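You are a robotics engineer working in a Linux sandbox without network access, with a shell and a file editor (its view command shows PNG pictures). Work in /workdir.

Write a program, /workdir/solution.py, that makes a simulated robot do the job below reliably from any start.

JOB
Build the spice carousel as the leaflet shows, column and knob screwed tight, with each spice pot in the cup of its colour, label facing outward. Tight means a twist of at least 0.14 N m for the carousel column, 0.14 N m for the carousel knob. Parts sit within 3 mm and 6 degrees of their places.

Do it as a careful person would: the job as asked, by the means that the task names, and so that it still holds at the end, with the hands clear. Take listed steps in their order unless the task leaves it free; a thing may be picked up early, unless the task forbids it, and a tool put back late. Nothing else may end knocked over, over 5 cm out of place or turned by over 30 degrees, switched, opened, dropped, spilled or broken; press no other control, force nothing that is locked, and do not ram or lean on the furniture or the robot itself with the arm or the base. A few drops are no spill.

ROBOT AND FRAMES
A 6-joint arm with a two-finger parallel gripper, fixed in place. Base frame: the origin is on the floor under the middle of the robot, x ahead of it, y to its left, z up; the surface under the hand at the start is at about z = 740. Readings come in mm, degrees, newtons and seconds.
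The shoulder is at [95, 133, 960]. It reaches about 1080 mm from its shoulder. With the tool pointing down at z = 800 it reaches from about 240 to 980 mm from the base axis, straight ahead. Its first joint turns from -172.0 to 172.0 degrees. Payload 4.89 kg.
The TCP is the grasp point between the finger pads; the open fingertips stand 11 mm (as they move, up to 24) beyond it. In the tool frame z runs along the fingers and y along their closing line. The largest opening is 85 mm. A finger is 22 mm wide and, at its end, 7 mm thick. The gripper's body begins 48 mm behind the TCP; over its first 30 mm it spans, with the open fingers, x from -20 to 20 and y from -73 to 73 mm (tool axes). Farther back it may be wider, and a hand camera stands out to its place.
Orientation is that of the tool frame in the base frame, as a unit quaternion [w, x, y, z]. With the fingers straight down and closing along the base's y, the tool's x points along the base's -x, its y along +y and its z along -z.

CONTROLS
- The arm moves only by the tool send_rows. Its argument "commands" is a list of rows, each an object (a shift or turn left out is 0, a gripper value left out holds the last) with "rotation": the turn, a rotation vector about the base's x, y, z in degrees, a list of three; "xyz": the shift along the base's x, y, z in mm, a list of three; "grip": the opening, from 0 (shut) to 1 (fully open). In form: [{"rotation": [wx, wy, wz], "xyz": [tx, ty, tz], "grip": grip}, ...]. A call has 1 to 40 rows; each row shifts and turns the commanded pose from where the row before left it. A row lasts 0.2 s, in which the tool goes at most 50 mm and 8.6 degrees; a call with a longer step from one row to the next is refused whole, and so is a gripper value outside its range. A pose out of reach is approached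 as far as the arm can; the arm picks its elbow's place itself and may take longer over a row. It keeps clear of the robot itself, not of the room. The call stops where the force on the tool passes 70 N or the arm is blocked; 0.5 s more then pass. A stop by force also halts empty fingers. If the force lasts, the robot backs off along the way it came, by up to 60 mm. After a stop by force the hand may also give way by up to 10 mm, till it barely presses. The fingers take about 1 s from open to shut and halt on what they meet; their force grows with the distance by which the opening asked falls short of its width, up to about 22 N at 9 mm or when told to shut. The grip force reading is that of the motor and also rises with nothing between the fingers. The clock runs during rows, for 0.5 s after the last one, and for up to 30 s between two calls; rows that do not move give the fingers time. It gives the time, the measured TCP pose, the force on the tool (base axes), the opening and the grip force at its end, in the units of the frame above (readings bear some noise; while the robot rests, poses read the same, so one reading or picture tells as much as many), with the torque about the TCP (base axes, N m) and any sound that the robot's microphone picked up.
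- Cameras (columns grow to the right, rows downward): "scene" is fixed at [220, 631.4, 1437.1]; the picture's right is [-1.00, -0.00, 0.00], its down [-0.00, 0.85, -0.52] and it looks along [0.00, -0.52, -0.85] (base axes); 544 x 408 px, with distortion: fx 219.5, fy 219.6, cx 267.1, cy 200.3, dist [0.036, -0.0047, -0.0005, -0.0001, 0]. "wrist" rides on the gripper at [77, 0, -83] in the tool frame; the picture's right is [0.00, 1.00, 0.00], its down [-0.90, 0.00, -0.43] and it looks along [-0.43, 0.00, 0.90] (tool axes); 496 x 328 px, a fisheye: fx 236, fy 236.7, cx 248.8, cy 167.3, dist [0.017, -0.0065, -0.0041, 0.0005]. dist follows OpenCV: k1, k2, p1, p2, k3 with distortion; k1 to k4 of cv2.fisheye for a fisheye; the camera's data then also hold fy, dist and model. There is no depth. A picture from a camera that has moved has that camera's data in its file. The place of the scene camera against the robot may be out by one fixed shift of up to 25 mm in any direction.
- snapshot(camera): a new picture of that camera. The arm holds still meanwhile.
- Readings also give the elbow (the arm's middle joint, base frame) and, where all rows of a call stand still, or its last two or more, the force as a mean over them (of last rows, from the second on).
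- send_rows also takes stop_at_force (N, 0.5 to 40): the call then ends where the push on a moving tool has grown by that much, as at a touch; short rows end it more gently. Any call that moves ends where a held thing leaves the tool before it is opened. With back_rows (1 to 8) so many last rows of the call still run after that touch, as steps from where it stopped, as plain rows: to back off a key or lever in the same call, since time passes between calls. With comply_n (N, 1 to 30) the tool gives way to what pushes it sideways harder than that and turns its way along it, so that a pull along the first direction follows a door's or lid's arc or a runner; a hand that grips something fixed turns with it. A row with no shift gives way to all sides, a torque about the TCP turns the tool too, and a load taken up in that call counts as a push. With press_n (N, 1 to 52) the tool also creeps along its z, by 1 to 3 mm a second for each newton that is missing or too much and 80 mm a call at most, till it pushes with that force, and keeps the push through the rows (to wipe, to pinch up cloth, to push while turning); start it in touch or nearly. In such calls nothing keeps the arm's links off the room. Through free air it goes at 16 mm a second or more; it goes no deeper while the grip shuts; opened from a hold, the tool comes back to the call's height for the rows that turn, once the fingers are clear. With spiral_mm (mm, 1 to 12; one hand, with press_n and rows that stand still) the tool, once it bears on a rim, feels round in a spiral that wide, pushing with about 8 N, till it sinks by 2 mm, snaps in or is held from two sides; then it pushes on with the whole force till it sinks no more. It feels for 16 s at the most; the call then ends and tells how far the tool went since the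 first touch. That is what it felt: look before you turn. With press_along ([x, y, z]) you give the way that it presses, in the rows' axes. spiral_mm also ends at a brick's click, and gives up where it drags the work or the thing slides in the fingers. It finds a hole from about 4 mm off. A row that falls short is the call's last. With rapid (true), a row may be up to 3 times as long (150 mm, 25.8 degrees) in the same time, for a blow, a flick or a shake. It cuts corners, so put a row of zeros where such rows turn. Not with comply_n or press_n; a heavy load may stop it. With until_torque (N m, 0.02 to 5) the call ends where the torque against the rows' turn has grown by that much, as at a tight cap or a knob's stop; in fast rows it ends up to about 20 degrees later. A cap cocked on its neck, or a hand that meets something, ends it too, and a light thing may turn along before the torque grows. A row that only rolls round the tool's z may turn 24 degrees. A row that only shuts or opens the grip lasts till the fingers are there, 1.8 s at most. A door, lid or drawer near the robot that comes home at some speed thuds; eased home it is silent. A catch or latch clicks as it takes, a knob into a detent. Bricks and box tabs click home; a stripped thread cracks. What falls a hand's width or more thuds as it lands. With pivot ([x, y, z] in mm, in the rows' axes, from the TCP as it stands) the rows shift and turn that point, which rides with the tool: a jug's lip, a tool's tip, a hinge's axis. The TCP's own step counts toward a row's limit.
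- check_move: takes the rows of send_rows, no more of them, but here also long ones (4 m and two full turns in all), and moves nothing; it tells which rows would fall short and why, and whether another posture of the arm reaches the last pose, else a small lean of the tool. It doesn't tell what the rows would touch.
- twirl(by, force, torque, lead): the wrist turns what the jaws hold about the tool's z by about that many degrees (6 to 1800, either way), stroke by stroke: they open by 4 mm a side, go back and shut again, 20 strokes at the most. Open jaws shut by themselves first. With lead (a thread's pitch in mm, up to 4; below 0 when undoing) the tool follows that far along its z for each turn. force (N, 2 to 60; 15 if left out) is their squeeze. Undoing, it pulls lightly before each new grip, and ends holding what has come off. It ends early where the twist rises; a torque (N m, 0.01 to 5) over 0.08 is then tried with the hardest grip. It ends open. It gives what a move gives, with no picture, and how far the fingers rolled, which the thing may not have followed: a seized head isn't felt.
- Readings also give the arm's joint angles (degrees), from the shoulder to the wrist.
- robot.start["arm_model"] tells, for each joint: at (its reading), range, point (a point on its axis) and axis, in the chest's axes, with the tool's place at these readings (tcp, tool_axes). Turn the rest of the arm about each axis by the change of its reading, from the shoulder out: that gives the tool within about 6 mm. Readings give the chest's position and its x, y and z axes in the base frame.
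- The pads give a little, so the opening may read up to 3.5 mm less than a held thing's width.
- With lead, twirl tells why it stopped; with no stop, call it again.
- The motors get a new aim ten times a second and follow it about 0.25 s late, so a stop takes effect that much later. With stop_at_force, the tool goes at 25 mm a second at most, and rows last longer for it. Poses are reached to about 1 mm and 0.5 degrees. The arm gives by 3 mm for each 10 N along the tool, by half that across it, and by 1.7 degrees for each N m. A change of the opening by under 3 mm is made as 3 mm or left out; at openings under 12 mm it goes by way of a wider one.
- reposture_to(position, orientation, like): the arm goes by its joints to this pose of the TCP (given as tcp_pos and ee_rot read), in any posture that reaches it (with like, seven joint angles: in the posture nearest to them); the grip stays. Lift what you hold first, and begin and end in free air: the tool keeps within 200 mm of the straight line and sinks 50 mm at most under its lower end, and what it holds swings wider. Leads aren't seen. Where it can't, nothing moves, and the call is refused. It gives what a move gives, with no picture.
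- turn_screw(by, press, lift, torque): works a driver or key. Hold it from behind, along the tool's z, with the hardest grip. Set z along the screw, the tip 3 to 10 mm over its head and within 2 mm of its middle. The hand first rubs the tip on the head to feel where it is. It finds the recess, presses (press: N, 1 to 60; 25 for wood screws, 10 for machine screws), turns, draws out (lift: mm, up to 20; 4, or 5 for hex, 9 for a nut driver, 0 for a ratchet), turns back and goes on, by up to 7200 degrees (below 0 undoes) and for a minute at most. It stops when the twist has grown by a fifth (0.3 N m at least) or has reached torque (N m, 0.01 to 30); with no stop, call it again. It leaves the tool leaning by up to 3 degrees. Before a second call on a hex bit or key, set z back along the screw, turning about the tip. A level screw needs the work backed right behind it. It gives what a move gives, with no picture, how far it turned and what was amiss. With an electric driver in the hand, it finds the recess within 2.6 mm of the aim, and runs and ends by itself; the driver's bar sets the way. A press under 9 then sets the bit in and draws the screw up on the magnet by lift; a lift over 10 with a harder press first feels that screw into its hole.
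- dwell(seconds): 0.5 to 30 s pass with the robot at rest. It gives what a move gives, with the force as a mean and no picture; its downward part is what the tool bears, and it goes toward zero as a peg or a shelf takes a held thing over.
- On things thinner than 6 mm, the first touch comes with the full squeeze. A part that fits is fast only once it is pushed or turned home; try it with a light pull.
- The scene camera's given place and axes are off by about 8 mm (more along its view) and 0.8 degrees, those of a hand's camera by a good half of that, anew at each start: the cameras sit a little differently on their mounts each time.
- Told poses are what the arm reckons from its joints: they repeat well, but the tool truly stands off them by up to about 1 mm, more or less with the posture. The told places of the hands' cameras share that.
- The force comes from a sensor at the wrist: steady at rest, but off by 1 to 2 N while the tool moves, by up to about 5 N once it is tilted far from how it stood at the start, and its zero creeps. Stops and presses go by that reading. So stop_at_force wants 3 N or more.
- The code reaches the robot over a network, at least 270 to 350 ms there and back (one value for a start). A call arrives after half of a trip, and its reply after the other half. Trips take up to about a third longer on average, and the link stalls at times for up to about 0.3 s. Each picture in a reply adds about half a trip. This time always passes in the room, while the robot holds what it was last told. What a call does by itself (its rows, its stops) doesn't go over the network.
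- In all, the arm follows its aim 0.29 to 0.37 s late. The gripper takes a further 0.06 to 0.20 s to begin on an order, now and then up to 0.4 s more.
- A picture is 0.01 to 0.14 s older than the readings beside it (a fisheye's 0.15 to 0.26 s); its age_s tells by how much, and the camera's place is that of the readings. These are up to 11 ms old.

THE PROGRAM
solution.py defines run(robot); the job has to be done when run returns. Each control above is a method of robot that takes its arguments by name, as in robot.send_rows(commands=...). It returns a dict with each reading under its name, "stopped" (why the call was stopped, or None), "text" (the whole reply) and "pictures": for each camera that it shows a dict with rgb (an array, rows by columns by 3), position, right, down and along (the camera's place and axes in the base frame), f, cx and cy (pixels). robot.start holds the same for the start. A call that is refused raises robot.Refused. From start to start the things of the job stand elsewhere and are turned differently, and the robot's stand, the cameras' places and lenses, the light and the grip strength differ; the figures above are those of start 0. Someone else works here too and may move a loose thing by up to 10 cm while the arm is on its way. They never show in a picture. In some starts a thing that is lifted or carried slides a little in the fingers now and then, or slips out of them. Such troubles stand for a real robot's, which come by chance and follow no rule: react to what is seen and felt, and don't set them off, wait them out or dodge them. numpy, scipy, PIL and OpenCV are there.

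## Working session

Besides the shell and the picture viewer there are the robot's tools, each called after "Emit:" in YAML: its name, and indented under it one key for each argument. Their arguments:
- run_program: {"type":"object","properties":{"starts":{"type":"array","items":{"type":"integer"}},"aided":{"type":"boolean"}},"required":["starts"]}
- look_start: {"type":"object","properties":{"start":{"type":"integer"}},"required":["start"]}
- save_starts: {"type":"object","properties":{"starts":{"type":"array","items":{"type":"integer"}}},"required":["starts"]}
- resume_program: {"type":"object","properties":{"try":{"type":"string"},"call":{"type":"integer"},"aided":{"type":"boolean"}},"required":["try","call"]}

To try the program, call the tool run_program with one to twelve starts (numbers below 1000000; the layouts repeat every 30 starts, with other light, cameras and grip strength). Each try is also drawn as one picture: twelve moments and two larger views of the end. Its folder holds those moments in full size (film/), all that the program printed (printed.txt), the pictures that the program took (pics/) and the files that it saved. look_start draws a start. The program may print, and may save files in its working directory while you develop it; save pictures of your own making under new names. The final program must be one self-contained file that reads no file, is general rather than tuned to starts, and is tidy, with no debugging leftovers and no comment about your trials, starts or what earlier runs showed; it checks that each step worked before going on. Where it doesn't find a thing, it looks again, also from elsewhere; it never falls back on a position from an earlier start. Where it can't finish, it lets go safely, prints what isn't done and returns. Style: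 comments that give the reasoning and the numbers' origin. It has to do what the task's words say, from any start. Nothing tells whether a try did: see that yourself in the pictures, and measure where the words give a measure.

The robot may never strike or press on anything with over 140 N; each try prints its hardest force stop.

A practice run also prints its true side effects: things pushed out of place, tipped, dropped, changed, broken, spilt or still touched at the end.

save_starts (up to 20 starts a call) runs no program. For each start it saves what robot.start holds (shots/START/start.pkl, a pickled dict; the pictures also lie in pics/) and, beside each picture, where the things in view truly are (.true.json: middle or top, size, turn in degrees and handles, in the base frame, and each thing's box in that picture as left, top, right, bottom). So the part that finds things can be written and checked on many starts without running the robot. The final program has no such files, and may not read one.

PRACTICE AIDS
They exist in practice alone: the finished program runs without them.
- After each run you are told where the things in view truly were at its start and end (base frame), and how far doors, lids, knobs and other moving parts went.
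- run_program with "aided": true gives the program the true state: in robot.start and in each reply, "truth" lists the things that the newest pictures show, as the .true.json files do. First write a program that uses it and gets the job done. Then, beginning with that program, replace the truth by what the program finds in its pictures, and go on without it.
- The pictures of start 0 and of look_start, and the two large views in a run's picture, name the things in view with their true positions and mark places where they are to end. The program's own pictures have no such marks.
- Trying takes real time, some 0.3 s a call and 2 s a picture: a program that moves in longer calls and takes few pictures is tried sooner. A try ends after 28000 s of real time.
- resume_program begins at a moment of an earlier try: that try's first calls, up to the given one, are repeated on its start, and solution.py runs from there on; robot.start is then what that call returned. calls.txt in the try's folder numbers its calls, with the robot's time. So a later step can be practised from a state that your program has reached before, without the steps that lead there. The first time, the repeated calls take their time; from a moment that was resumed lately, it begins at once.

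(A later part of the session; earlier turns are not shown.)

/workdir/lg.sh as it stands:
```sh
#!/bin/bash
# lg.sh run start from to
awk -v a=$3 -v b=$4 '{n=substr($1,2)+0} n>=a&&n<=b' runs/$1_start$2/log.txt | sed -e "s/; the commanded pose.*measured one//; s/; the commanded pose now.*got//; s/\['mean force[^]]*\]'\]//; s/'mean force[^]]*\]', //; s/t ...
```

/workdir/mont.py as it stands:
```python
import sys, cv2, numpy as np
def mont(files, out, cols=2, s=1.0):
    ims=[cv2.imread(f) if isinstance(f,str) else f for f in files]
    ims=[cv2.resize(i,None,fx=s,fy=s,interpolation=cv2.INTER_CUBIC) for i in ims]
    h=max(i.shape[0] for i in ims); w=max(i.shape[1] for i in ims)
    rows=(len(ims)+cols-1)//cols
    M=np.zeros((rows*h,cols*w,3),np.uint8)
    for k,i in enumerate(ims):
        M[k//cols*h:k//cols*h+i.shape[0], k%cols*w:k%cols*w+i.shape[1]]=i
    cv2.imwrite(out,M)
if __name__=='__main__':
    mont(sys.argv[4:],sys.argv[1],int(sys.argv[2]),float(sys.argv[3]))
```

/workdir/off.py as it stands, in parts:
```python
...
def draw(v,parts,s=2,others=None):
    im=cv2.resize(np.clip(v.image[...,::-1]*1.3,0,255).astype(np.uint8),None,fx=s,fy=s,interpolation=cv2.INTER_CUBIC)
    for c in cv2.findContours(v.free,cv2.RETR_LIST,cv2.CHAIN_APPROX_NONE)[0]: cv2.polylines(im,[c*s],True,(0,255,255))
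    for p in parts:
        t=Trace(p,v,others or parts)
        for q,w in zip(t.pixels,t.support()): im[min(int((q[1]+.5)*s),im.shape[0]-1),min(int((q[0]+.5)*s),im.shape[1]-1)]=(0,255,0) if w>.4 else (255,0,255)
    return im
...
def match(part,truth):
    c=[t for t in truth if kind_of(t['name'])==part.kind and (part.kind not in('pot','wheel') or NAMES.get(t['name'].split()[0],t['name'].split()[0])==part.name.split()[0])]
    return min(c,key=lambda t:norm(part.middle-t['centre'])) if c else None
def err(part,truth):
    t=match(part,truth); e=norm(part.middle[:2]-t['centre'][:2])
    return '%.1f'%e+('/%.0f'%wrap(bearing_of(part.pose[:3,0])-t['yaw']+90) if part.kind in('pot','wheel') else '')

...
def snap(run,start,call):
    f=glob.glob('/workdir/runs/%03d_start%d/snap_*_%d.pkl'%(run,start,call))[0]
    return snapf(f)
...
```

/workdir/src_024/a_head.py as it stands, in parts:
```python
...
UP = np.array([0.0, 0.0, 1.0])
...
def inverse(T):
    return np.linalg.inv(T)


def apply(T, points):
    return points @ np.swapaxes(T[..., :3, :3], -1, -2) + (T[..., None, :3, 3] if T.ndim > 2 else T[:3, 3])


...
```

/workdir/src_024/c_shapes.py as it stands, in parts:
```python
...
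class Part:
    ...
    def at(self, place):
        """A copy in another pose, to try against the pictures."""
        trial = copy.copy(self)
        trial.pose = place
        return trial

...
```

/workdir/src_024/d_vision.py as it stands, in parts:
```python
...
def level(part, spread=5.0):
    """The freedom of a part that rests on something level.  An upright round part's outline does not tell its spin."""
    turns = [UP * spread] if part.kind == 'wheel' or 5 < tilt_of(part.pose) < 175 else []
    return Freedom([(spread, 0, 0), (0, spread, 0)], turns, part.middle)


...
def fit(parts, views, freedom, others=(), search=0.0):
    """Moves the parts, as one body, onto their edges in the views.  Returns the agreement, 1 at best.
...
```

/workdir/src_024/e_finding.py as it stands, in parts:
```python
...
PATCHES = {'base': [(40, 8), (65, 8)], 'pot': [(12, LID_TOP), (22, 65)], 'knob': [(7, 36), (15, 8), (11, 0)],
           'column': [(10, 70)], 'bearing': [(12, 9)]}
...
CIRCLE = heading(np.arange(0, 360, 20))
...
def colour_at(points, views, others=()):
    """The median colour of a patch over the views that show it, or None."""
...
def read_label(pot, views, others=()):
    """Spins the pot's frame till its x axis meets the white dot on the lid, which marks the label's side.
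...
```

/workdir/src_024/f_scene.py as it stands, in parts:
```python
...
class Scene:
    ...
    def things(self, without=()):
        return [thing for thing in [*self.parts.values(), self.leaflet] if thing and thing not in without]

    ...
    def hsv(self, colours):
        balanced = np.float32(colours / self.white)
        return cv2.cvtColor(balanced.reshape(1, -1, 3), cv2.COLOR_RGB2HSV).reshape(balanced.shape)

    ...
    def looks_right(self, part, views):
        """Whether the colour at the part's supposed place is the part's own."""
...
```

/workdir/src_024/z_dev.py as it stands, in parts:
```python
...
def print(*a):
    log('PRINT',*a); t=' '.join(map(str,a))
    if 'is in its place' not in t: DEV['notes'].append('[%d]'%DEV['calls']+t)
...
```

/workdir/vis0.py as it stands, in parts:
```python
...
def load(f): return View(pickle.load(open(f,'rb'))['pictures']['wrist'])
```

Emit:
run_program:
  starts: [77,78,79,80,81,82,83,84]
  aided: true

```text
start 77: the program ran to its end; ended at 1096 s after 318 calls; force stops 0; side effects: none; picture: runs/024_start77/film.png
truly, at the start (base frame, mm): carousel base middle [562.0, 442.0, 773.0], turned -45.0 degrees; thrust bearing middle [217.0, 773.0, 744.0], turned 21.0 degrees; black carousel wheel middle [352.0, 479.0, 755.0], turned -65.0 degrees; chilli pot middle [193.0, 624.0, 777.0], turned -153.0 degrees; curry pot middle [869.0, 62.0, 777.0], turned -52.0 degrees; pepper pot middle [422.0, 684.0, 777.0], turned 119.0 degrees; salt pot middle [763.0, 137.0, 777.0], turned 52.0 degrees; thrust bearing middle [907.0, 228.0, 744.0], turned -100.0 degrees; white carousel wheel middle [607.0, 219.0, 755.0], turned -27.0 degrees; five spice pot middle [825.0, -30.0, 777.0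], turned -177.0 degrees; garlic pot middle [495.0, 730.0, 777.0], turned 160.0 degrees; cumin pot middle [322.0, 748.0, 777.0], turned -126.0 degrees; ginger pot middle [742.0, 329.0, 777.0], turned 69.0 degrees; carousel column middle [721.0, 447.0, 801.0], turned -55.0 degrees; carousel knob middle [454.0, 285.0, 758.0], turned 130.0 degrees
truly, at the end (base frame, mm): black carousel wheel middle [562.0, 442.0, 778.0], turned -79.0 degrees; chilli pot middle [498.0, 430.0, 804.0], turned -80.0 degrees; salt pot middle [550.0, 507.0, 804.0], turned -169.0 degrees; white carousel wheel middle [562.0, 442.0, 889.0], turned -80.0 degrees; five spice pot middle [498.0, 430.0, 915.0], turned -82.0 degrees; garlic pot middle [574.0, 376.0, 915.0], turned 11.0 degrees; cumin pot middle [628.0, 454.0, 915.0], turned 101.0 degrees; ginger pot middle [551.0, 507.0, 915.0], turned -168.0 degrees; carousel knob middle [562.0, 442.0, 923.0], turned 162.0 degrees; leaflet middle [792.0, 623.0, 873.0], turned -35.0 degrees
[181]At the knob: the jaws read 0 mm, which is not the knob. [204]At the knob: the arm stopped on its way (sabotage). [316]The carousel is built. GOOD seen 9 worst label 2

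start 78: the program ran to its end; ended at 1516 s after 466 calls; force stops 0; side effects: none; picture: runs/024_start78/film.png
truly, at the start (base frame, mm): carousel base middle [456.0, 477.0, 773.0], turned -45.0 degrees; thrust bearing middle [113.0, 866.0, 744.0], turned 78.0 degrees; black carousel wheel middle [208.0, 544.0, 755.0], turned -143.0 degrees; chilli pot middle [404.0, 611.0, 777.0], turned 40.0 degrees; curry pot middle [623.0, 38.0, 777.0], turned -51.0 degrees; pepper pot middle [367.0, 715.0, 777.0], turned 45.0 degrees; salt pot middle [806.0, 328.0, 777.0], turned -137.0 degrees; thrust bearing middle [724.0, 347.0, 744.0], turned 155.0 degrees; white carousel wheel middle [509.0, 248.0, 755.0], turned -24.0 degrees; five spice pot middle [693.0, 81.0, 777.0], turned 146.0 degrees; garlic pot middle [104.0, 670.0, 777.0], turned -117.0 degrees; cumin pot middle [236.0, 830.0, 777.0], turned 24.0 degrees; ginger pot middle [645.0, 399.0, 777.0], turned 53.0 degrees; carousel column middle [621.0, 462.0, 801.0], turned -32.0 degrees; carousel knob middle [157.0, 744.0, 758.0], turned 52.0 degrees
truly, at the end (base frame, mm): black carousel wheel middle [456.0, 477.0, 778.0], turned 161.0 degrees; chilli pot middle [478.0, 539.0, 804.0], turned 157.0 degrees; curry pot middle [394.0, 499.0, 804.0], turned -109.0 degrees; white carousel wheel middle [456.0, 477.0, 889.0], turned 157.0 degrees; five spice pot middle [482.0, 538.0, 915.0], turned 158.0 degrees; garlic pot middle [395.0, 503.0, 915.0], turned -113.0 degrees; cumin pot middle [431.0, 416.0, 915.0], turned -24.0 degrees; ginger pot middle [517.0, 451.0, 915.0], turned 66.0 degrees; carousel knob middle [456.0, 477.0, 923.0], turned 40.0 degrees; leaflet middle [683.0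, 647.0, 873.0], turned -57.0 degrees
se is now the measured one). [124]At the column: the arm stopped on its way (sabotage). [162]regrip column 2/1 [195]At the red pot: the arm stopped on its way (sabotage). [229]At the red pot: the red pot is not where it was. [256]regrip red pot 9/5 [291]At the green pot: the arm stopped on its way (stopped in row 5: the held thing left the tool; the commanded pose is now the measured one). [464]The carousel is built. GOOD seen 9 worst label 4

start 79: the program ran to its end; ended at 1864 s after 555 calls; force stops 0; side effects: none; picture: runs/024_start79/film.png
truly, at the start (base frame, mm): carousel base middle [491.0, 371.0, 773.0], turned -45.0 degrees; thrust bearing middle [485.0, 562.0, 744.0], turned 111.0 degrees; black carousel wheel middle [281.0, 409.0, 755.0], turned -65.0 degrees; chilli pot middle [373.0, 571.0, 777.0], turned 59.0 degrees; curry pot middle [879.0, 54.0, 777.0], turned -161.0 degrees; pepper pot middle [229.0, 596.0, 777.0], turned 39.0 degrees; salt pot middle [631.0, 306.0, 777.0], turned -111.0 degrees; thrust bearing middle [749.0, 219.0, 744.0], turned -159.0 degrees; white carousel wheel middle [529.0, 161.0, 755.0], turned -25.0 degrees; five spice pot middle [810.0, 146.0, 777.0], turned 179.0 degrees; garlic pot middle [149.0, 516.0, 777.0], turned -68.0 degrees; cumin pot middle [116.0, 688.0, 777.0], turned 85.0 degrees; ginger pot middle [607.0, 1.0, 777.0], turned 40.0 degrees; carousel column middle [637.0, 386.0, 801.0], turned -46.0 degrees; carousel knob middle [453.0, 505.0, 758.0], turned 6.0 degrees
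truly, at the end (base frame, mm): carousel base middle [491.0, 371.0, 773.0], turned -45.0 degrees; black carousel wheel middle [491.0, 372.0, 778.0], turned -90.0 degrees; chilli pot middle [373.0, 571.0, 777.0], turned 59.0 degrees; curry pot middle [879.0, 54.0, 777.0], turned -161.0 degrees; pepper pot middle [229.0, 596.0, 777.0], turned 39.0 degrees; salt pot middle [631.0, 306.0, 777.0], turned -111.0 degrees; thrust bearing middle [749.0, 219.0, 744.0], turned -159.0 degrees; white carousel wheel middle [529.0, 161.0, 755.0], turned -25.0 degrees; five spice pot middle [810.0, 146.0, 777.0], turned 179.0 degrees; garlic pot middle [149.0, 516.0, 777.0], turned -68.0 degrees; cumin pot middle [116.0, 688.0, 777.0], turned 85.0 degrees; ginger pot middle [607.0, 1.0, 777.0], turned 40.0 degrees; carousel column middle [637.0, 386.0, 801.0], turned -46.0 degrees; carousel knob middle [453.0, 505.0, 758.0], turned 6.0 degrees; leaflet middle [730.0, 515.0, 873.0], turned -46.0 degrees
arousel is not to be found. [501]At the black wheel: the carousel is not to be found. [525]At the black wheel: the carousel is not to be found. [551]At the black wheel: the carousel is not to be found. [553]Not done, because the carousel is not to be found. Still to be mounted: black wheel, column, red pot, green pot, yellow pot, blue pot, second bearing, white wheel, knob, orange pot, teal pot, purple pot, pink pot. BAD red e206.6 label149 z0 tilt0; yellow e462.1 label-161 z0 tilt0; green e397.8 label-51

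start 80: the program ran to its end; ended at 1850 s after 565 calls; force stops 0; side effects: none; picture: runs/024_start80/film.png
truly, at the start (base frame, mm): carousel base middle [562.0, 442.0, 773.0], turned -45.0 degrees; thrust bearing middle [334.0, 764.0, 744.0], turned 153.0 degrees; black carousel wheel middle [352.0, 479.0, 755.0], turned -65.0 degrees; chilli pot middle [94.0, 725.0, 777.0], turned 66.0 degrees; curry pot middle [878.0, 67.0, 777.0], turned 85.0 degrees; pepper pot middle [183.0, 560.0, 777.0], turned 139.0 degrees; salt pot middle [939.0, 309.0, 777.0], turned 76.0 degrees; thrust bearing middle [778.0, 413.0, 744.0], turned -55.0 degrees; white carousel wheel middle [600.0, 226.0, 755.0], turned -25.0 degrees; five spice pot middle [818.0, 336.0, 777.0], turned 62.0 degrees; garlic pot middle [197.0, 672.0, 777.0], turned 123.0 degrees; cumin pot middle [386.0, 845.0, 777.0], turned 24.0 degrees; ginger pot middle [756.0, 89.0, 777.0], turned 177.0 degrees; carousel column middle [712.0, 489.0, 801.0], turned -28.0 degrees; carousel knob middle [472.0, 622.0, 758.0], turned 84.0 degrees
truly, at the end (base frame, mm): carousel base middle [562.0, 442.0, 773.0], turned -45.0 degrees; black carousel wheel middle [562.0, 441.0, 778.0], turned -91.0 degrees; chilli pot middle [496.0, 443.0, 804.0], turned -92.0 degrees; curry pot middle [560.0, 376.0, 804.0], turned 0.0 degrees; pepper pot middle [628.0, 440.0, 804.0], turned 88.0 degrees; white carousel wheel middle [562.0, 442.0, 889.0], turned -89.0 degrees; five spice pot middle [496.0, 442.0, 915.0], turned -90.0 degrees; garlic pot middle [563.0, 376.0, 915.0], turned 0.0 degrees; cumin pot middle [629.0, 443.0, 915.0], turned 91.0 degrees; ginger pot middle [561.0,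 509.0, 915.0], turned -178.0 degrees; carousel column middle [562.0, 442.0, 856.0], turned 130.0 degrees; carousel knob middle [562.0, 442.0, 923.0], turned 93.0 degrees; leaflet middle [828.0, 586.0, 873.0], turned -40.0 degrees
ot did not get down to the table. [382]At the blue pot: the blue pot does not rest where it was put. [436]At the white wheel: the arm stopped on its way (stopped in row 6: the held thing left the tool; the commanded pose is now the measured one). [456]At the white wheel: the arm stopped on its way (stopped in row 6: the held thing left the tool; the commanded pose is now the measured one). [563]The carousel is built. GOOD seen 11 worst label 1

start 81: the program ran to its end; ended at 2061 s after 671 calls; force stops 0; side effects: none; picture: runs/024_start81/film.png
truly, at the start (base frame, mm): carousel base middle [456.0, 477.0, 773.0], turned -45.0 degrees; thrust bearing middle [439.0, 672.0, 744.0], turned 115.0 degrees; black carousel wheel middle [215.0, 548.0, 755.0], turned 124.0 degrees; chilli pot middle [116.0, 680.0, 777.0], turned 22.0 degrees; curry pot middle [682.0, -24.0, 777.0], turned 82.0 degrees; pepper pot middle [283.0, 744.0, 777.0], turned 50.0 degrees; salt pot middle [753.0, 76.0, 777.0], turned 142.0 degrees; thrust bearing middle [743.0, 217.0, 744.0], turned -117.0 degrees; white carousel wheel middle [543.0, 184.0, 755.0], turned 24.0 degrees; five spice pot middle [688.0, 319.0, 777.0], turned -34.0 degrees; garlic pot middle [182.0, 748.0, 777.0], turned -113.0 degrees; cumin pot middle [243.0, 878.0, 777.0], turned 62.0 degrees; ginger pot middle [655.0, 408.0, 777.0], turned -74.0 degrees; carousel column middle [601.0, 525.0, 801.0], turned -41.0 degrees; carousel knob middle [576.0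, 388.0, 758.0], turned -101.0 degrees
truly, at the end (base frame, mm): black carousel wheel middle [456.0, 477.0, 778.0], turned 87.0 degrees; pepper pot middle [389.0, 480.0, 804.0], turned -93.0 degrees; white carousel wheel middle [456.0, 478.0, 889.0], turned 86.0 degrees; five spice pot middle [522.0, 473.0, 915.0], turned 87.0 degrees; garlic pot middle [460.0, 544.0, 915.0], turned 176.0 degrees; cumin pot middle [391.0, 482.0, 915.0], turned -93.0 degrees; ginger pot middle [452.0, 412.0, 915.0], turned -4.0 degrees; carousel knob middle [456.0, 477.0, 923.0], turned -95.0 degrees; leaflet middle [676.0, 658.0, 873.0], turned -49.0 degrees
e purple pot is not where it was. [463]At the purple pot: the purple pot is not where it was. [479]At the purple pot: the purple pot is not where it was. [496]At the purple pot: the purple pot is not where it was. [570]At the purple pot: the purple pot is not to be found. [588]At the purple pot: the purple pot is not where it was. [604]At the purple pot: the purple pot is not where it was. [669]The carousel is built. GOOD seen 8 worst label 1

start 82: the program ran to its end; ended at 1221 s after 368 calls; force stops 0; side effects: none; picture: runs/024_start82/film.png
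truly, at the start (base frame, mm): carousel base middle [456.0, 407.0, 773.0], turned -45.0 degrees; thrust bearing middle [334.0, 678.0, 744.0], turned 38.0 degrees; black carousel wheel middle [223.0, 456.0, 755.0], turned -63.0 degrees; chilli pot middle [287.0, 791.0, 777.0], turned 127.0 degrees; curry pot middle [695.0, 161.0, 777.0], turned 64.0 degrees; pepper pot middle [404.0, 575.0, 777.0], turned -68.0 degrees; salt pot middle [751.0, 243.0, 777.0], turned -170.0 degrees; thrust bearing middle [682.0, 290.0, 744.0], turned 63.0 degrees; white carousel wheel middle [494.0, 197.0, 755.0], turned -25.0 degrees; five spice pot middle [675.0, 55.0, 777.0], turned -136.0 degrees; garlic pot middle [96.0, 701.0, 777.0], turned -120.0 degrees; cumin pot middle [375.0, 743.0, 777.0], turned 111.0 degrees; ginger pot middle [828.0, 173.0, 777.0], turned 123.0 degrees; carousel column middle [603.0, 368.0, 801.0], turned -49.0 degrees; carousel knob middle [188.0, 657.0, 758.0], turned -3.0 degrees
truly, at the end (base frame, mm): black carousel wheel middle [456.0, 407.0, 778.0], turned -93.0 degrees; chilli pot middle [390.0, 410.0, 804.0], turned -91.0 degrees; salt pot middle [460.0, 473.0, 804.0], turned 177.0 degrees; white carousel wheel middle [456.0, 407.0, 889.0], turned -94.0 degrees; five spice pot middle [390.0, 411.0, 915.0], turned -93.0 degrees; garlic pot middle [451.0, 341.0, 915.0], turned -4.0 degrees; cumin pot middle [523.0, 402.0, 915.0], turned 85.0 degrees; ginger pot middle [461.0, 474.0, 915.0], turned 176.0 degrees; carousel knob middle [456.0, 407.0, 923.0], turned -51.0 degrees; leaflet middle [627.0, 587.0, 873.0], turned -50.0 degrees
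[45]At the first bearing: the arm stopped on its way (sabotage). [126]At the green pot: the arm stopped on its way (sabotage). [204]At the second bearing: the second bearing cannot be reached. [366]The carousel is built. GOOD seen 9 worst label 2

start 83: the program ran to its end; ended at 1046 s after 354 calls; force stops 0; side effects: none; picture: runs/024_start83/film.png
truly, at the start (base frame, mm): carousel base middle [491.0, 442.0, 773.0], turned -45.0 degrees; thrust bearing middle [155.0, 717.0, 744.0], turned 42.0 degrees; black carousel wheel middle [281.0, 479.0, 755.0], turned -65.0 degrees; chilli pot middle [301.0, 827.0, 777.0], turned 8.0 degrees; curry pot middle [776.0, 298.0, 777.0], turned 15.0 degrees; pepper pot middle [413.0, 638.0, 777.0], turned -132.0 degrees; salt pot middle [672.0, -9.0, 777.0], turned 2.0 degrees; thrust bearing middle [636.0, 57.0, 744.0], turned -121.0 degrees; white carousel wheel middle [529.0, 232.0, 755.0], turned -25.0 degrees; five spice pot middle [866.0, 342.0, 777.0], turned -121.0 degrees; garlic pot middle [152.0, 596.0, 777.0], turned 155.0 degrees; cumin pot middle [337.0, 680.0, 777.0], turned -113.0 degrees; ginger pot middle [707.0, 112.0, 777.0], turned 155.0 degrees; carousel column middle [689.0, 400.0, 801.0], turned -67.0 degrees; carousel knob middle [468.0, 579.0, 758.0], turned -56.0 degrees
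truly, at the end (base frame, mm): black carousel wheel middle [491.0, 442.0, 778.0], turned -82.0 degrees; chilli pot middle [426.0, 433.0, 804.0], turned -82.0 degrees; curry pot middle [500.0, 377.0, 804.0], turned 8.0 degrees; pepper pot middle [558.0, 451.0, 804.0], turned 98.0 degrees; salt pot middle [482.0, 508.0, 804.0], turned -172.0 degrees; white carousel wheel middle [491.0, 442.0, 889.0], turned -82.0 degrees; five spice pot middle [866.0, 342.0, 777.0], turned -121.0 degrees; garlic pot middle [152.0, 596.0, 777.0], turned 155.0 degrees; cumin pot middle [337.0, 680.0, 777.0], turned -113.0 degrees; ginger pot middle [708.0, 109.0, 777.0], turned 130.0 degrees; carousel column middle [491.0, 442.0, 856.0], turned -59.0 degrees; carousel knob middle [459.0, 595.0, 758.0], turned -56.0 degrees; leaflet middle [655.0, 651.0, 873.0], turned -38.0 degrees
n. [349]At the knob: there is no room to put the knob down. [349]At the knob: there is no room to put the knob down. [349]At the knob: there is no room to put the knob down. [349]At the knob: there is no room to put the knob down. [349]At the knob: there is no room to put the knob down. [352]Not done, because there is no room to put the knob down. Still to be mounted: knob, orange pot, teal pot, purple pot, pink pot. BAD purple e411.5 label147 z0 tilt0; teal e317.0 label149 z0 tilt0; pink e458.1 label-58 z

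start 84: the program ran to its end; ended at 1274 s after 367 calls; force stops 0; side effects: none; picture: runs/024_start84/film.png
truly, at the start (base frame, mm): carousel base middle [421.0, 442.0, 773.0], turned -45.0 degrees; thrust bearing middle [132.0, 646.0, 744.0], turned 83.0 degrees; black carousel wheel middle [211.0, 479.0, 755.0], turned -65.0 degrees; chilli pot middle [297.0, 708.0, 777.0], turned 121.0 degrees; curry pot middle [692.0, 135.0, 777.0], turned 140.0 degrees; pepper pot middle [79.0, 734.0, 777.0], turned -42.0 degrees; salt pot middle [669.0, 267.0, 777.0], turned 147.0 degrees; thrust bearing middle [808.0, 262.0, 744.0], turned -91.0 degrees; white carousel wheel middle [476.0, 210.0, 755.0], turned -24.0 degrees; five spice pot middle [733.0, 217.0, 777.0], turned -159.0 degrees; garlic pot middle [7.0, 669.0, 777.0], turned 175.0 degrees; cumin pot middle [204.0, 724.0, 777.0], turned 78.0 degrees; ginger pot middle [675.0, 61.0, 777.0], turned -128.0 degrees; carousel column middle [592.0, 362.0, 801.0], turned -69.0 degrees; carousel knob middle [362.0, 558.0, 758.0], turned -71.0 degrees
truly, at the end (base frame, mm): black carousel wheel middle [421.0, 442.0, 778.0], turned -81.0 degrees; chilli pot middle [356.0, 432.0, 804.0], turned -80.0 degrees; salt pot middle [410.0, 508.0, 804.0], turned -170.0 degrees; white carousel wheel middle [421.0, 441.0, 889.0], turned -81.0 degrees; five spice pot middle [356.0, 431.0, 915.0], turned -80.0 degrees; garlic pot middle [430.0, 377.0, 915.0], turned 9.0 degrees; cumin pot middle [486.0, 451.0, 915.0], turned 98.0 degrees; ginger pot middle [410.0, 507.0, 915.0], turned -171.0 degrees; carousel knob middle [421.0, 442.0, 923.0], turned -107.0 degrees; leaflet middle [599.0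, 582.0, 873.0], turned -36.0 degrees
[45]At the first bearing: the arm stopped on its way (sabotage). [132]At the green pot: the arm stopped on its way (sabotage). [154]At the green pot: the arm stopped on its way (sabotage). [355]regrip pink pot 2/1 [365]The carousel is built. GOOD seen 9 worst label 1
```

```bash
cd /workdir; for s in 78 79 80 81 82 83; do echo "== $s"; ./lg.sh 024 $s 0 2000 175 | grep "PRINT\|SLIP\|SABOT\|REGRIP\|spot \|shift " | sed 's/the arm stopped on its way/STOP/' | head -$([ $s = 79 -o $s = 83 ] && echo 22 || echo 48); done
```

```text
== 78
[46 105] SLIP first bearing true [111, 867, 744] yaw 36 tilt 0 | est-true [1.8, -0.8, 0.4] dyaw 54 tilt 0
[46 105] PRINT At the first bearing: STOP (@ 5: the held thing left the tool).
[67 155] spot first bearing -> False true [111, 867, 744] yaw 36 tilt 0 | est-true [1.5, -1, 0.4] dyaw 54 tilt 0 
[90 208] spot first bearing -> True true [111, 867, 744] yaw 36 tilt 0 | est-true [-0.6, 0.2, 0.4] dyaw 54 tilt 0 
[123 290] SABOTAGE column
[124 293] PRINT At the column: STOP (sabotage).
[138 333] spot column -> True true [567, 395, 753] yaw 127 tilt 90 | est-true [-1.1, 0.5, -0.1] dyaw 179.7 tilt 90 
[153 373] shift column -> true [236, 520, 753] yaw 90 tilt 90 | est-true [0.5, -1.7, -0.1] dyaw -179.9 tilt 90 
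[162 393] REGRIP [0.99, -0.69, -1.02] [-0, 1.43, 0.01]
[171 419] shift column -> true [238, 516, 801] yaw 176 tilt 0 | est-true [-0.5, 0.7, 0.4] dyaw 94 tilt 0 
[194 597] SABOTAGE red pot
[195 600] PRINT At the red pot: STOP (sabotage).
[209 645] spot red pot -> True true [415, 660, 762] yaw -13 tilt 90 | est-true [-0.5, 0.7, -0.1] dyaw -179.4 tilt 90 
[225 695] shift red pot -> true [296, 598, 762] yaw 30 tilt 90 | est-true [0.6, 0.2, -0.1] dyaw 179.3 tilt 90 
[229 706] PRINT At the red pot: the red pot is not where it was.
[245 750] spot red pot -> True true [296, 598, 762] yaw 30 tilt 90 | est-true [0.2, 0.4, -0.1] dyaw 179.7 tilt 90 
[256 780] REGRIP [-3.26, -0.07, -8.63] [0.01, -5.03, 0.01]
[262 798] shift red pot -> true [296, 597, 777] yaw 45 tilt 0 | est-true [0.4, 0.1, -0.3] dyaw -1.1 tilt 0 
[291 885] SLIP green pot true [372, 735, 777] yaw 49 tilt 0 | est-true [-5.2, -19.3, 90] dyaw -4.7 tilt 0.1
[291 885] PRINT At the green pot: STOP (@ 5: the held thing left the tool).
[305 923] spot green pot -> True true [372, 735, 777] yaw 49 tilt 0 | est-true [0.1, 1, -0.3] dyaw -0.9 tilt 0 
[464 1514] PRINT The carousel is built.
== 79
[45 106] SABOTAGE first bearing
[46 110] PRINT At the first bearing: STOP (sabotage).
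[61 143] spot first bearing -> True true [521, 673, 744] yaw 85 tilt 0 | est-true [-0.3, -0.4, -0.7] dyaw 5 tilt 0 
[82 190] SABOTAGE black wheel
[83 196] PRINT At the black wheel: STOP (sabotage).
[101 258] spot black wheel -> True true [491, 372, 778] yaw -90 tilt 0 | est-true [-0.6, -0.4, -2.1] dyaw -0.3 tilt 0 
[107 283] PRINT At the black wheel: the carousel is not to be found.
[125 345] spot black wheel -> True true [491, 372, 778] yaw -90 tilt 0 | est-true [-0.6, -0.5, -2.1] dyaw -0.3 tilt 0 
[132 372] PRINT At the black wheel: the carousel is not to be found.
[150 435] spot black wheel -> True true [491, 372, 778] yaw -90 tilt 0 | est-true [-0.5, -0.7, -2.1] dyaw -0.3 tilt 0 
[156 461] PRINT At the black wheel: the carousel is not to be found.
[174 523] spot black wheel -> True true [491, 372, 778] yaw -90 tilt 0 | est-true [-0.6, -0.4, -2.1] dyaw -0.3 tilt 0 
[181 547] PRINT At the black wheel: the carousel is not to be found.
[199 612] spot black wheel -> True true [491, 372, 778] yaw -90 tilt 0 | est-true [-0.6, -0.5, -2.1] dyaw -0.3 tilt 0 
[205 634] PRINT At the black wheel: the carousel is not to be found.
[223 697] spot black wheel -> True true [491, 372, 778] yaw -90 tilt 0 | est-true [-0.4, -0.5, -2.1] dyaw -0.2 tilt 0 
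[230 723] PRINT At the black wheel: the carousel is not to be found.
[248 785] spot black wheel -> True true [491, 372, 778] yaw -90 tilt 0 | est-true [-0.5, -0.5, -2.1] dyaw -0.3 tilt 0 
[254 806] PRINT At the black wheel: the carousel is not to be found.
[273 870] spot black wheel -> True true [491, 372, 778] yaw -90 tilt 0 | est-true [-0.6, -0.4, -2.1] dyaw -0.2 tilt 0 
[280 895] PRINT At the black wheel: the carousel is not to be found.
[298 957] spot black wheel -> True true [491, 372, 778] yaw -90 tilt 0 | est-true [-0.5, -0.4, -2.1] dyaw -0.2 tilt 0 
== 80
[73 172] SABOTAGE column
[74 178] PRINT At the column: STOP (sabotage).
[89 220] spot column -> True true [725, 515, 753] yaw 70 tilt 90 | est-true [-0.3, 0.2, -0.4] dyaw 0.1 tilt 90 
[105 263] shift column -> true [360, 543, 753] yaw 90 tilt 90 | est-true [0.4, -0, -0.4] dyaw -1.8 tilt 90 
[122 307] shift column -> true [362, 542, 801] yaw 122 tilt 0 | est-true [0.6, -0.1, 0.1] dyaw -77 tilt 0 
[146 487] SLIP red pot true [137, 753, 762] yaw 124 tilt 90 | est-true [-44.8, -28.2, 14.4] dyaw -58.2 tilt 0
[146 487] PRINT At the red pot: STOP (@ 7: the held thing left the tool).
[162 525] spot red pot -> True true [137, 753, 762] yaw 124 tilt 90 | est-true [-1, 0.5, -0.4] dyaw 0 tilt 90 
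[177 572] shift red pot -> true [261, 779, 762] yaw 60 tilt 90 | est-true [-0.7, 0.3, -0.4] dyaw -0 tilt 90 
[185 593] SABOTAGE red pot
[186 596] PRINT At the red pot: STOP (sabotage).
[200 629] spot red pot -> True true [291, 760, 762] yaw 61 tilt 90 | est-true [-1.4, -0.3, -0.4] dyaw -0.5 tilt 90 
[215 679] shift red pot -> true [281, 762, 777] yaw 50 tilt 0 | est-true [1.8, 0.3, -0.6] dyaw 1.1 tilt 0 
[225 700] SABOTAGE red pot
[226 706] PRINT At the red pot: STOP (sabotage).
[240 738] spot red pot -> True true [232, 726, 762] yaw 101 tilt 90 | est-true [-0.5, -0.8, -0.4] dyaw -179.7 tilt 90 
[256 784] shift red pot -> true [260, 779, 762] yaw 60 tilt 90 | est-true [-0.8, 0.3, -0.4] dyaw 179.2 tilt 90 
[273 829] shift red pot -> true [261, 783, 777] yaw -18 tilt 0 | est-true [-0.4, 0.1, -0.6] dyaw 0.6 tilt 0 
[319 951] PRINT The label of the yellow pot looks 3 degrees off.
[335 981] REGRIP [-0.97, -0.58, -43.17] [1.98, -2.35, -0]
[346 1044] REGRIP [-1.07, -0.27, 2.09] [1.89, -2.24, -0]
[346 1044] PRINT At the blue pot: the blue pot has shifted in the fingers.
[350 1063] SLIP blue pot true [465, 558, 763] yaw 111 tilt 89 | est-true [-63.8, -35.7, 93.1] dyaw -66 tilt 0.4
[351 1065] PRINT At the blue pot: the blue pot did not get down to the table.
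[365 1104] spot blue pot -> True true [463, 558, 762] yaw 117 tilt 90 | est-true [-0.8, -0.1, -0.4] dyaw -0.1 tilt 90 
[382 1154] PRINT At the blue pot: the blue pot does not rest where it was put.
[397 1197] spot blue pot -> True true [403, 541, 777] yaw 11 tilt 0 | est-true [-1, 0.9, -0.6] dyaw -0.3 tilt 0 
[436 1289] SLIP white wheel true [600, 226, 755] yaw -26 tilt 0 | est-true [-0.3, -0.4, -0.4] dyaw 0.5 tilt 0
[436 1289] PRINT At the white wheel: STOP (@ 6: the held thing left the tool).
[450 1346] spot white wheel -> True true [600, 226, 755] yaw -26 tilt 0 | est-true [-0.4, 0.1, -0.4] dyaw -0 tilt 0 
[456 1372] SLIP white wheel true [599, 226, 755] yaw -28 tilt 0 | est-true [0.4, 0.5, -0.4] dyaw 1.9 tilt 0
[456 1372] PRINT At the white wheel: STOP (@ 6: the held thing left the tool).
[470 1428] spot white wheel -> True true [599, 226, 755] yaw -28 tilt 0 | est-true [0, 0.1, -0.4] dyaw -0.1 tilt 0 
[563 1848] PRINT The carousel is built.
== 81
[104 366] SLIP green pot true [302, 820, 763] yaw 19 tilt 92 | est-true [-19.2, -76.5, 103.7] dyaw 31.9 tilt 0.2
[104 366] PRINT At the green pot: STOP (@ 8: the held thing left the tool).
[119 404] spot green pot -> True true [357, 844, 762] yaw -157 tilt 90 | est-true [0.8, -0.3, -0.1] dyaw 0.2 tilt 90 
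[134 453] shift green pot -> true [336, 777, 762] yaw 60 tilt 90 | est-true [0.5, 0.4, -0.1] dyaw 0.6 tilt 90 
[141 472] SABOTAGE green pot
[142 476] PRINT At the green pot: STOP (sabotage).
[157 513] spot green pot -> True true [330, 780, 777] yaw 112 tilt 0 | est-true [0.8, 0.6, -0.3] dyaw -0.8 tilt 0 
[165 536] SLIP green pot true [378, 701, 762] yaw -31 tilt 90 | est-true [-47.6, 80, 104.5] dyaw 142.8 tilt 0.3
[165 536] PRINT At the green pot: STOP (@ 18: the held thing left the tool).
[179 580] spot green pot -> True true [378, 701, 762] yaw -31 tilt 90 | est-true [-0, 0.2, -0.1] dyaw -179.6 tilt 90 
[194 625] shift green pot -> true [357, 700, 762] yaw -120 tilt 90 | est-true [0.6, -0.3, -0.1] dyaw -179.8 tilt 90 
[198 636] PRINT At the green pot: the green pot is not where it was.
[213 672] spot green pot -> True true [357, 700, 762] yaw -120 tilt 90 | est-true [0.4, -0.5, -0.1] dyaw 180 tilt 90 
[229 717] shift green pot -> true [355, 697, 777] yaw 153 tilt 0 | est-true [0, -0.4, -0.3] dyaw -0.1 tilt 0 
[281 857] PRINT The label of the blue pot looks 5 degrees off.
[299 899] SABOTAGE second bearing
[300 901] PRINT At the second bearing: STOP (sabotage).
[314 932] spot second bearing -> True true [740, 217, 744] yaw -117 tilt 0 | est-true [-0.2, -0.4, 0.4] dyaw -153 tilt 0 
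[357 1042] shift knob -> true [577, 338, 758] yaw -145 tilt 0 | est-true [-0.4, -0.2, -0.1] dyaw -170 tilt 0 
[413 1354] SABOTAGE purple pot
[414 1358] PRINT At the purple pot: STOP (sabotage).
[429 1395] spot purple pot -> True true [136, 565, 762] yaw -45 tilt 90 | est-true [0.1, 0.1, -0.1] dyaw -179.7 tilt 90 
[431 1403] PRINT At the purple pot: the purple pot is not where it was.
[445 1437] spot purple pot -> True true [136, 565, 762] yaw -45 tilt 90 | est-true [0.1, 0.2, -0.1] dyaw -179.2 tilt 90 
[447 1445] PRINT At the purple pot: the purple pot is not where it was.
[461 1478] spot purple pot -> True true [136, 565, 762] yaw -45 tilt 90 | est-true [0.1, 0.2, -0.1] dyaw -179.6 tilt 90 
[463 1486] PRINT At the purple pot: the purple pot is not where it was.
[477 1519] spot purple pot -> True true [136, 565, 762] yaw -45 tilt 90 | est-true [-0.1, -0, -0.1] dyaw -179.7 tilt 90 
[479 1527] PRINT At the purple pot: the purple pot is not where it was.
[493 1559] spot purple pot -> True true [136, 565, 762] yaw -45 tilt 90 | est-true [-0.1, 0.2, -0.1] dyaw -179.7 tilt 90 
[496 1569] PRINT At the purple pot: the purple pot is not where it was.
[511 1603] spot purple pot -> False true [136, 565, 762] yaw -45 tilt 90 | est-true [-0.1, 0.2, -0.1] dyaw -179.7 tilt 90 
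[541 1701] spot purple pot -> False true [136, 565, 762] yaw -45 tilt 90 | est-true [-0.1, 0.2, -0.1] dyaw -179.7 tilt 90 
[570 1794] spot purple pot -> False true [136, 565, 762] yaw -45 tilt 90 | est-true [-0.1, 0.2, -0.1] dyaw -179.7 tilt 90 
[570 1794] PRINT At the purple pot: the purple pot is not to be found.
[586 1834] spot purple pot -> True true [136, 565, 762] yaw -45 tilt 90 | est-true [0.1, 0.1, -0.1] dyaw -179.5 tilt 90 
[588 1841] PRINT At the purple pot: the purple pot is not where it was.
[602 1873] spot purple pot -> True true [136, 565, 762] yaw -45 tilt 90 | est-true [-0, 0, -0.1] dyaw -179.6 tilt 90 
[604 1881] PRINT At the purple pot: the purple pot is not where it was.
[619 1918] spot purple pot -> True true [136, 565, 762] yaw -45 tilt 90 | est-true [-0, -0, -0.1] dyaw 179.9 tilt 90 
[635 1967] shift purple pot -> true [195, 578, 777] yaw -146 tilt 0 | est-true [1.8, 0.1, -0.3] dyaw -1.6 tilt 0 
[669 2059] PRINT The carousel is built.
== 82
[44 100] SABOTAGE first bearing
[45 105] PRINT At the first bearing: STOP (sabotage).
[59 135] spot first bearing -> True true [443, 436, 758] yaw 40 tilt 5 | est-true [-0, 1, 1.4] dyaw 50.1 tilt 3.9 
[125 408] SABOTAGE green pot
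[126 415] PRINT At the green pot: STOP (sabotage).
[141 458] spot green pot -> True true [202, 622, 762] yaw 150 tilt 90 | est-true [0.5, 0.1, 1.1] dyaw -179.5 tilt 90 
[156 496] shift green pot -> true [257, 587, 777] yaw 63 tilt 0 | est-true [0.4, 0.1, 0.9] dyaw 0.6 tilt 0 
[204 622] PRINT At the second bearing: the second bearing cannot be reached.
[227 675] spot second bearing -> False true [456, 407, 758] yaw -9 tilt 0 | est-true [393.3, 587.2, -12.4] dyaw 99 tilt 0 
[255 743] spot second bearing -> True true [682, 290, 744] yaw 63 tilt 0 | est-true [0.4, -0.2, 1.6] dyaw 27 tilt 0 
[366 1219] PRINT The carousel is built.
== 83
[43 102] SLIP first bearing true [180, 712, 744] yaw 115 tilt 180 | est-true [-24.4, 5.3, 0.5] dyaw -25 tilt 0
[43 102] PRINT At the first bearing: STOP (@ 7: the held thing left the tool).
[59 138] spot first bearing -> True true [180, 712, 744] yaw 115 tilt 180 | est-true [0.6, 0.1, 0.5] dyaw -25 tilt 0 
[119 404] PRINT The label of the red pot looks 3 degrees off.
[133 435] PRINT At the green pot: the jaws read 0 mm, which is not the green pot.
[148 480] spot green pot -> True true [393, 590, 777] yaw -136 tilt 0 | est-true [0.4, -0.6, -0.2] dyaw 0 tilt 0 
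[170 544] SABOTAGE yellow pot
[171 548] PRINT At the yellow pot: STOP (sabotage).
[186 584] spot yellow pot -> True true [741, 187, 762] yaw -18 tilt 90 | est-true [0.1, -0.7, 0] dyaw 0.4 tilt 90 
[201 627] shift yellow pot -> true [771, 222, 762] yaw 0 tilt 90 | est-true [0.2, -1, 0] dyaw 0.1 tilt 90 
[218 667] shift yellow pot -> true [771, 222, 777] yaw 72 tilt 0 | est-true [0.2, -0.4, -0.2] dyaw -0.2 tilt 0 
[242 724] SABOTAGE blue pot
[243 730] PRINT At the blue pot: STOP (sabotage).
[258 762] spot blue pot -> True true [668, 296, 762] yaw 122 tilt 90 | est-true [-0.4, 0, 0] dyaw -0.3 tilt 90 
[273 810] shift blue pot -> true [652, 362, 777] yaw 137 tilt 0 | est-true [-0.9, -0.5, -0.2] dyaw -135.5 tilt 0 
[278 822] PRINT At the blue pot: the blue pot has been turned.
[293 865] spot blue pot -> True true [652, 362, 777] yaw 137 tilt 0 | est-true [0.1, 0.2, -0.2] dyaw -1.6 tilt 0 
[349 1008] REGRIP [-15.26, -0.85, 6.61] [40.75, 23.7, 0.11]
[349 1008] PRINT At the knob: there is no clear route.
[349 1008] PRINT At the knob: there is no room to put the knob down.
[349 1008] PRINT At the knob: there is no room to put the knob down.
[349 1008] PRINT At the knob: there is no room to put the knob down.
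```

```bash
cd /workdir && cat > t.py <<'EOF'
from off import *
ims=[]
def chk(run,st,call,name,spread=4):
    v=snap(run,st,call); sc=v.scene; p=sc.parts[name]; t=p.at(p.pose)
    a=fit([t],[v],level(t,spread),sc.things([p]),search=2)
    patch=np.concatenate([radius * CIRCLE + UP * height for radius, height in PATCHES[t.kind]])
    col=colour_at(apply(t.pose,patch),[v],[t])
    print(st,call,name,'agree %.2f'%a,'fallen',t.fallen,'right',sc.looks_right(t,[v]),None if col is None else sc.hsv(col).round(2),err(t,v.truth),'label',t.upright and read_label(t,[v]),err(t,v.truth))
    ims.append(draw(v,[t],s=1.0 and 1))
chk(24,78,229,'red pot'); chk(24,81,198,'green pot'); chk(24,81,431,'purple pot'); chk(24,80,382,'blue pot'); chk(24,83,273,'blue pot')
v=snap(24,83,349); ims.append(draw(v,[v.load.at(v.tool@inverse(v.grip))],s=1)); print(match(v.load,v.truth),v.r['width'])
cv2.imwrite('o.png',np.vstack([np.hstack(ims[:3]),np.hstack(ims[3:])]))
EOF
python3 t.py; ./lg.sh 024 83 343 352 200 | uniq | head -20; ./lg.sh 024 82 0 204 200 | grep "second bearing" | head; ./lg.sh 024 78 46 68 170 | grep settle
```

```text
78 229 red pot agree 0.65 fallen True right False [13.03  0.67  0.44] 1.0/179 label False 1.0/179
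81 198 green pot agree 0.74 fallen True right False [74.02  0.45  0.33] 1.0/-180 label False 1.0/-180
81 431 purple pot agree 0.74 fallen True right False [306.9    0.34   0.35] 0.5/-180 label False 0.5/-180
80 382 blue pot agree 0.76 fallen True right True [228.06   0.39   0.82] 0.9/79 label False 0.9/79
83 273 blue pot agree 0.63 fallen True right True [218.27   0.45   0.75] 1.0/88 label True 1.0/-136
{'name': 'carousel knob', 'centre': [458.0, 595.0, 846.0], 'size': [30.0, 30.0, 36.0], 'yaw': -56.0, 'tilt': 0, 'foot_top_z': [828.0, 864.0]} 29.7
[343 998] rows 20 [456.8, 598.8, 855.7] F [-0.5, -1.1, 1.1] Tz 0.02 w 45.8 
[344 998] measure knob -> True true [468, 579, 758] yaw -56 tilt 0 | est-true [0.5, -0.1, 0] dyaw 146 tilt 0 
[345 1000] rows 3 [462, 589.8, 807] F [-0.6, -1.3, 1.1] Tz 0.03 w 45.8 
[346 1004] rows 12 {'stop_at_force': 5} [466.4, 581.8, 767.7] F [-0.6, -0.7, 1.7] Tz 0.01 w 45.8 
[347 1006] rows 2 [466.4, 581.9, 767.8] F [-0.8, -1.1, 1.5] Tz 0.02 w 29.7 
[348 1008] rows 7 [457.2, 597.4, 856.1] F [-0.3, -1.7, 0.3] Tz 0.01 w 29.7 
[349 1008] measure_load knob -> true [458, 595, 846] yaw -56 tilt 0 | est-true [-2, 6.3, -3.5] dyaw 154.6 tilt 47.1 
[349 1008] REGRIP [-15.26, -0.85, 6.61] [40.75, 23.7, 0.11]
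[349 1008] PRINT At the knob: there is no clear route.
[349 1008] PRINT At the knob: there is no room to put the knob down.
[350 1038] rows 25 {'stop_at_force': 4} [457.6, 597.5, 767.8] F [-1.1, -0.9, 1.9] Tz 0.04 w 29.7 @ 21: TOUCH 
[351 1040] rows 2 [457.5, 597.4, 767.8] F [-1.1, -1.2, 1.2] Tz 0.04 w 46.5 
[352 1045] rows 19 {'stop_at_force': 8} [456.8, 598, 857.7] F [-0.6, -1.4, 0.3] Tz 0 w 46.5 
[352 1045] PRINT Not done, because there is no room to put the knob down. Still to be mounted: knob, orange pot, teal pot, purple pot, pink pot.
[204 622] turn_label second bearing -> False true [456, 407, 758] yaw -9 tilt 0 | est-true [393.3, 587.2, -12.4] dyaw 99 tilt 0 
[204 622] plan_grasp second bearing tilt 0 -> None
[204 622] plan_grasp second bearing tilt 0 -> None
[204 622] plan_grasp second bearing tilt 0 -> None
[204 622] plan_grasp second bearing tilt 0 -> None
[204 622] plan_grasp second bearing tilt 0 -> None
[204 622] plan_grasp second bearing tilt 0 -> None
[204 622] PRINT At the second bearing: the second bearing cannot be reached.
[55 123] settle first bearing at [112.53, 865.98, 739.93] agree 0.78 true [111, 867, 744] yaw 36 tilt 0 | est-true [-0.5, -0.5, 0.4] dyaw 54 tilt 0
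[55 123] settle first bearing at [110.49, 866.54, 739.93] agree 0.78 true [111, 867, 744] yaw 36 tilt 0 | est-true [-0.5, -0.5, 0.4] dyaw 54 tilt 0
[55 123] settle first bearing at [116.88, 698.75, 739.93] agree 0.28 true [111, 867, 744] yaw 36 tilt 0 | est-true [23.6, -171.7, 13.6] dyaw -126.7 tilt 90
[55 123] settle first bearing at [112.53, 865.98, 739.93] agree 0.78 true [111, 867, 744] yaw 36 tilt 0 | est-true [-0.5, -0.5, 0.4] dyaw 54 tilt 0
[55 123] settle first bearing at [184.53, 1096.98, 739.93] agree 0.84 true [111, 867, 744] yaw 36 tilt 0 | est-true [94.7, 213.8, 15.2] dyaw -177.4 tilt 70.9
[55 123] settle first bearing at [-118.47, 790.98, 739.93] agree 0.42 true [111, 867, 744] yaw 36 tilt 0 | est-true [-208.1, -87.9, 11.6] dyaw -168.1 tilt 77.2
[55 123] settle first bearing at [52.53, 646.98, 739.93] agree 0.72 true [111, 867, 744] yaw 36 tilt 0 | est-true [-24.7, -199.2, 13.6] dyaw 45.5 tilt 90
[55 123] settle first bearing at [160.53, 1069.98, 739.93] agree 0.82 true [111, 867, 744] yaw 36 tilt 0 | est-true [61.1, 180.9, 13.9] dyaw -169.7 tilt 108.2
[55 123] settle first bearing at [-91.47, 814.98, 739.93] agree 0.32 true [111, 867, 744] yaw 36 tilt 0 | est-true [-175.2, -61.9, 13.6] dyaw 14.4 tilt 90
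[61 139] settle first bearing at [205.7, 1080.81, 739.93] agree 0.19 true [111, 867, 744] yaw 36 tilt 0 | est-true [101.2, 216.6, 12.4] dyaw 177.7 tilt 79.9
[67 155] settle first bearing at [172.08, 1047.92, 739.93] agree 0.22 true [111, 867, 744] yaw 36 tilt 0 | est-true [66.5, 186.3, 12.7] dyaw -160.5 tilt 110.4
```

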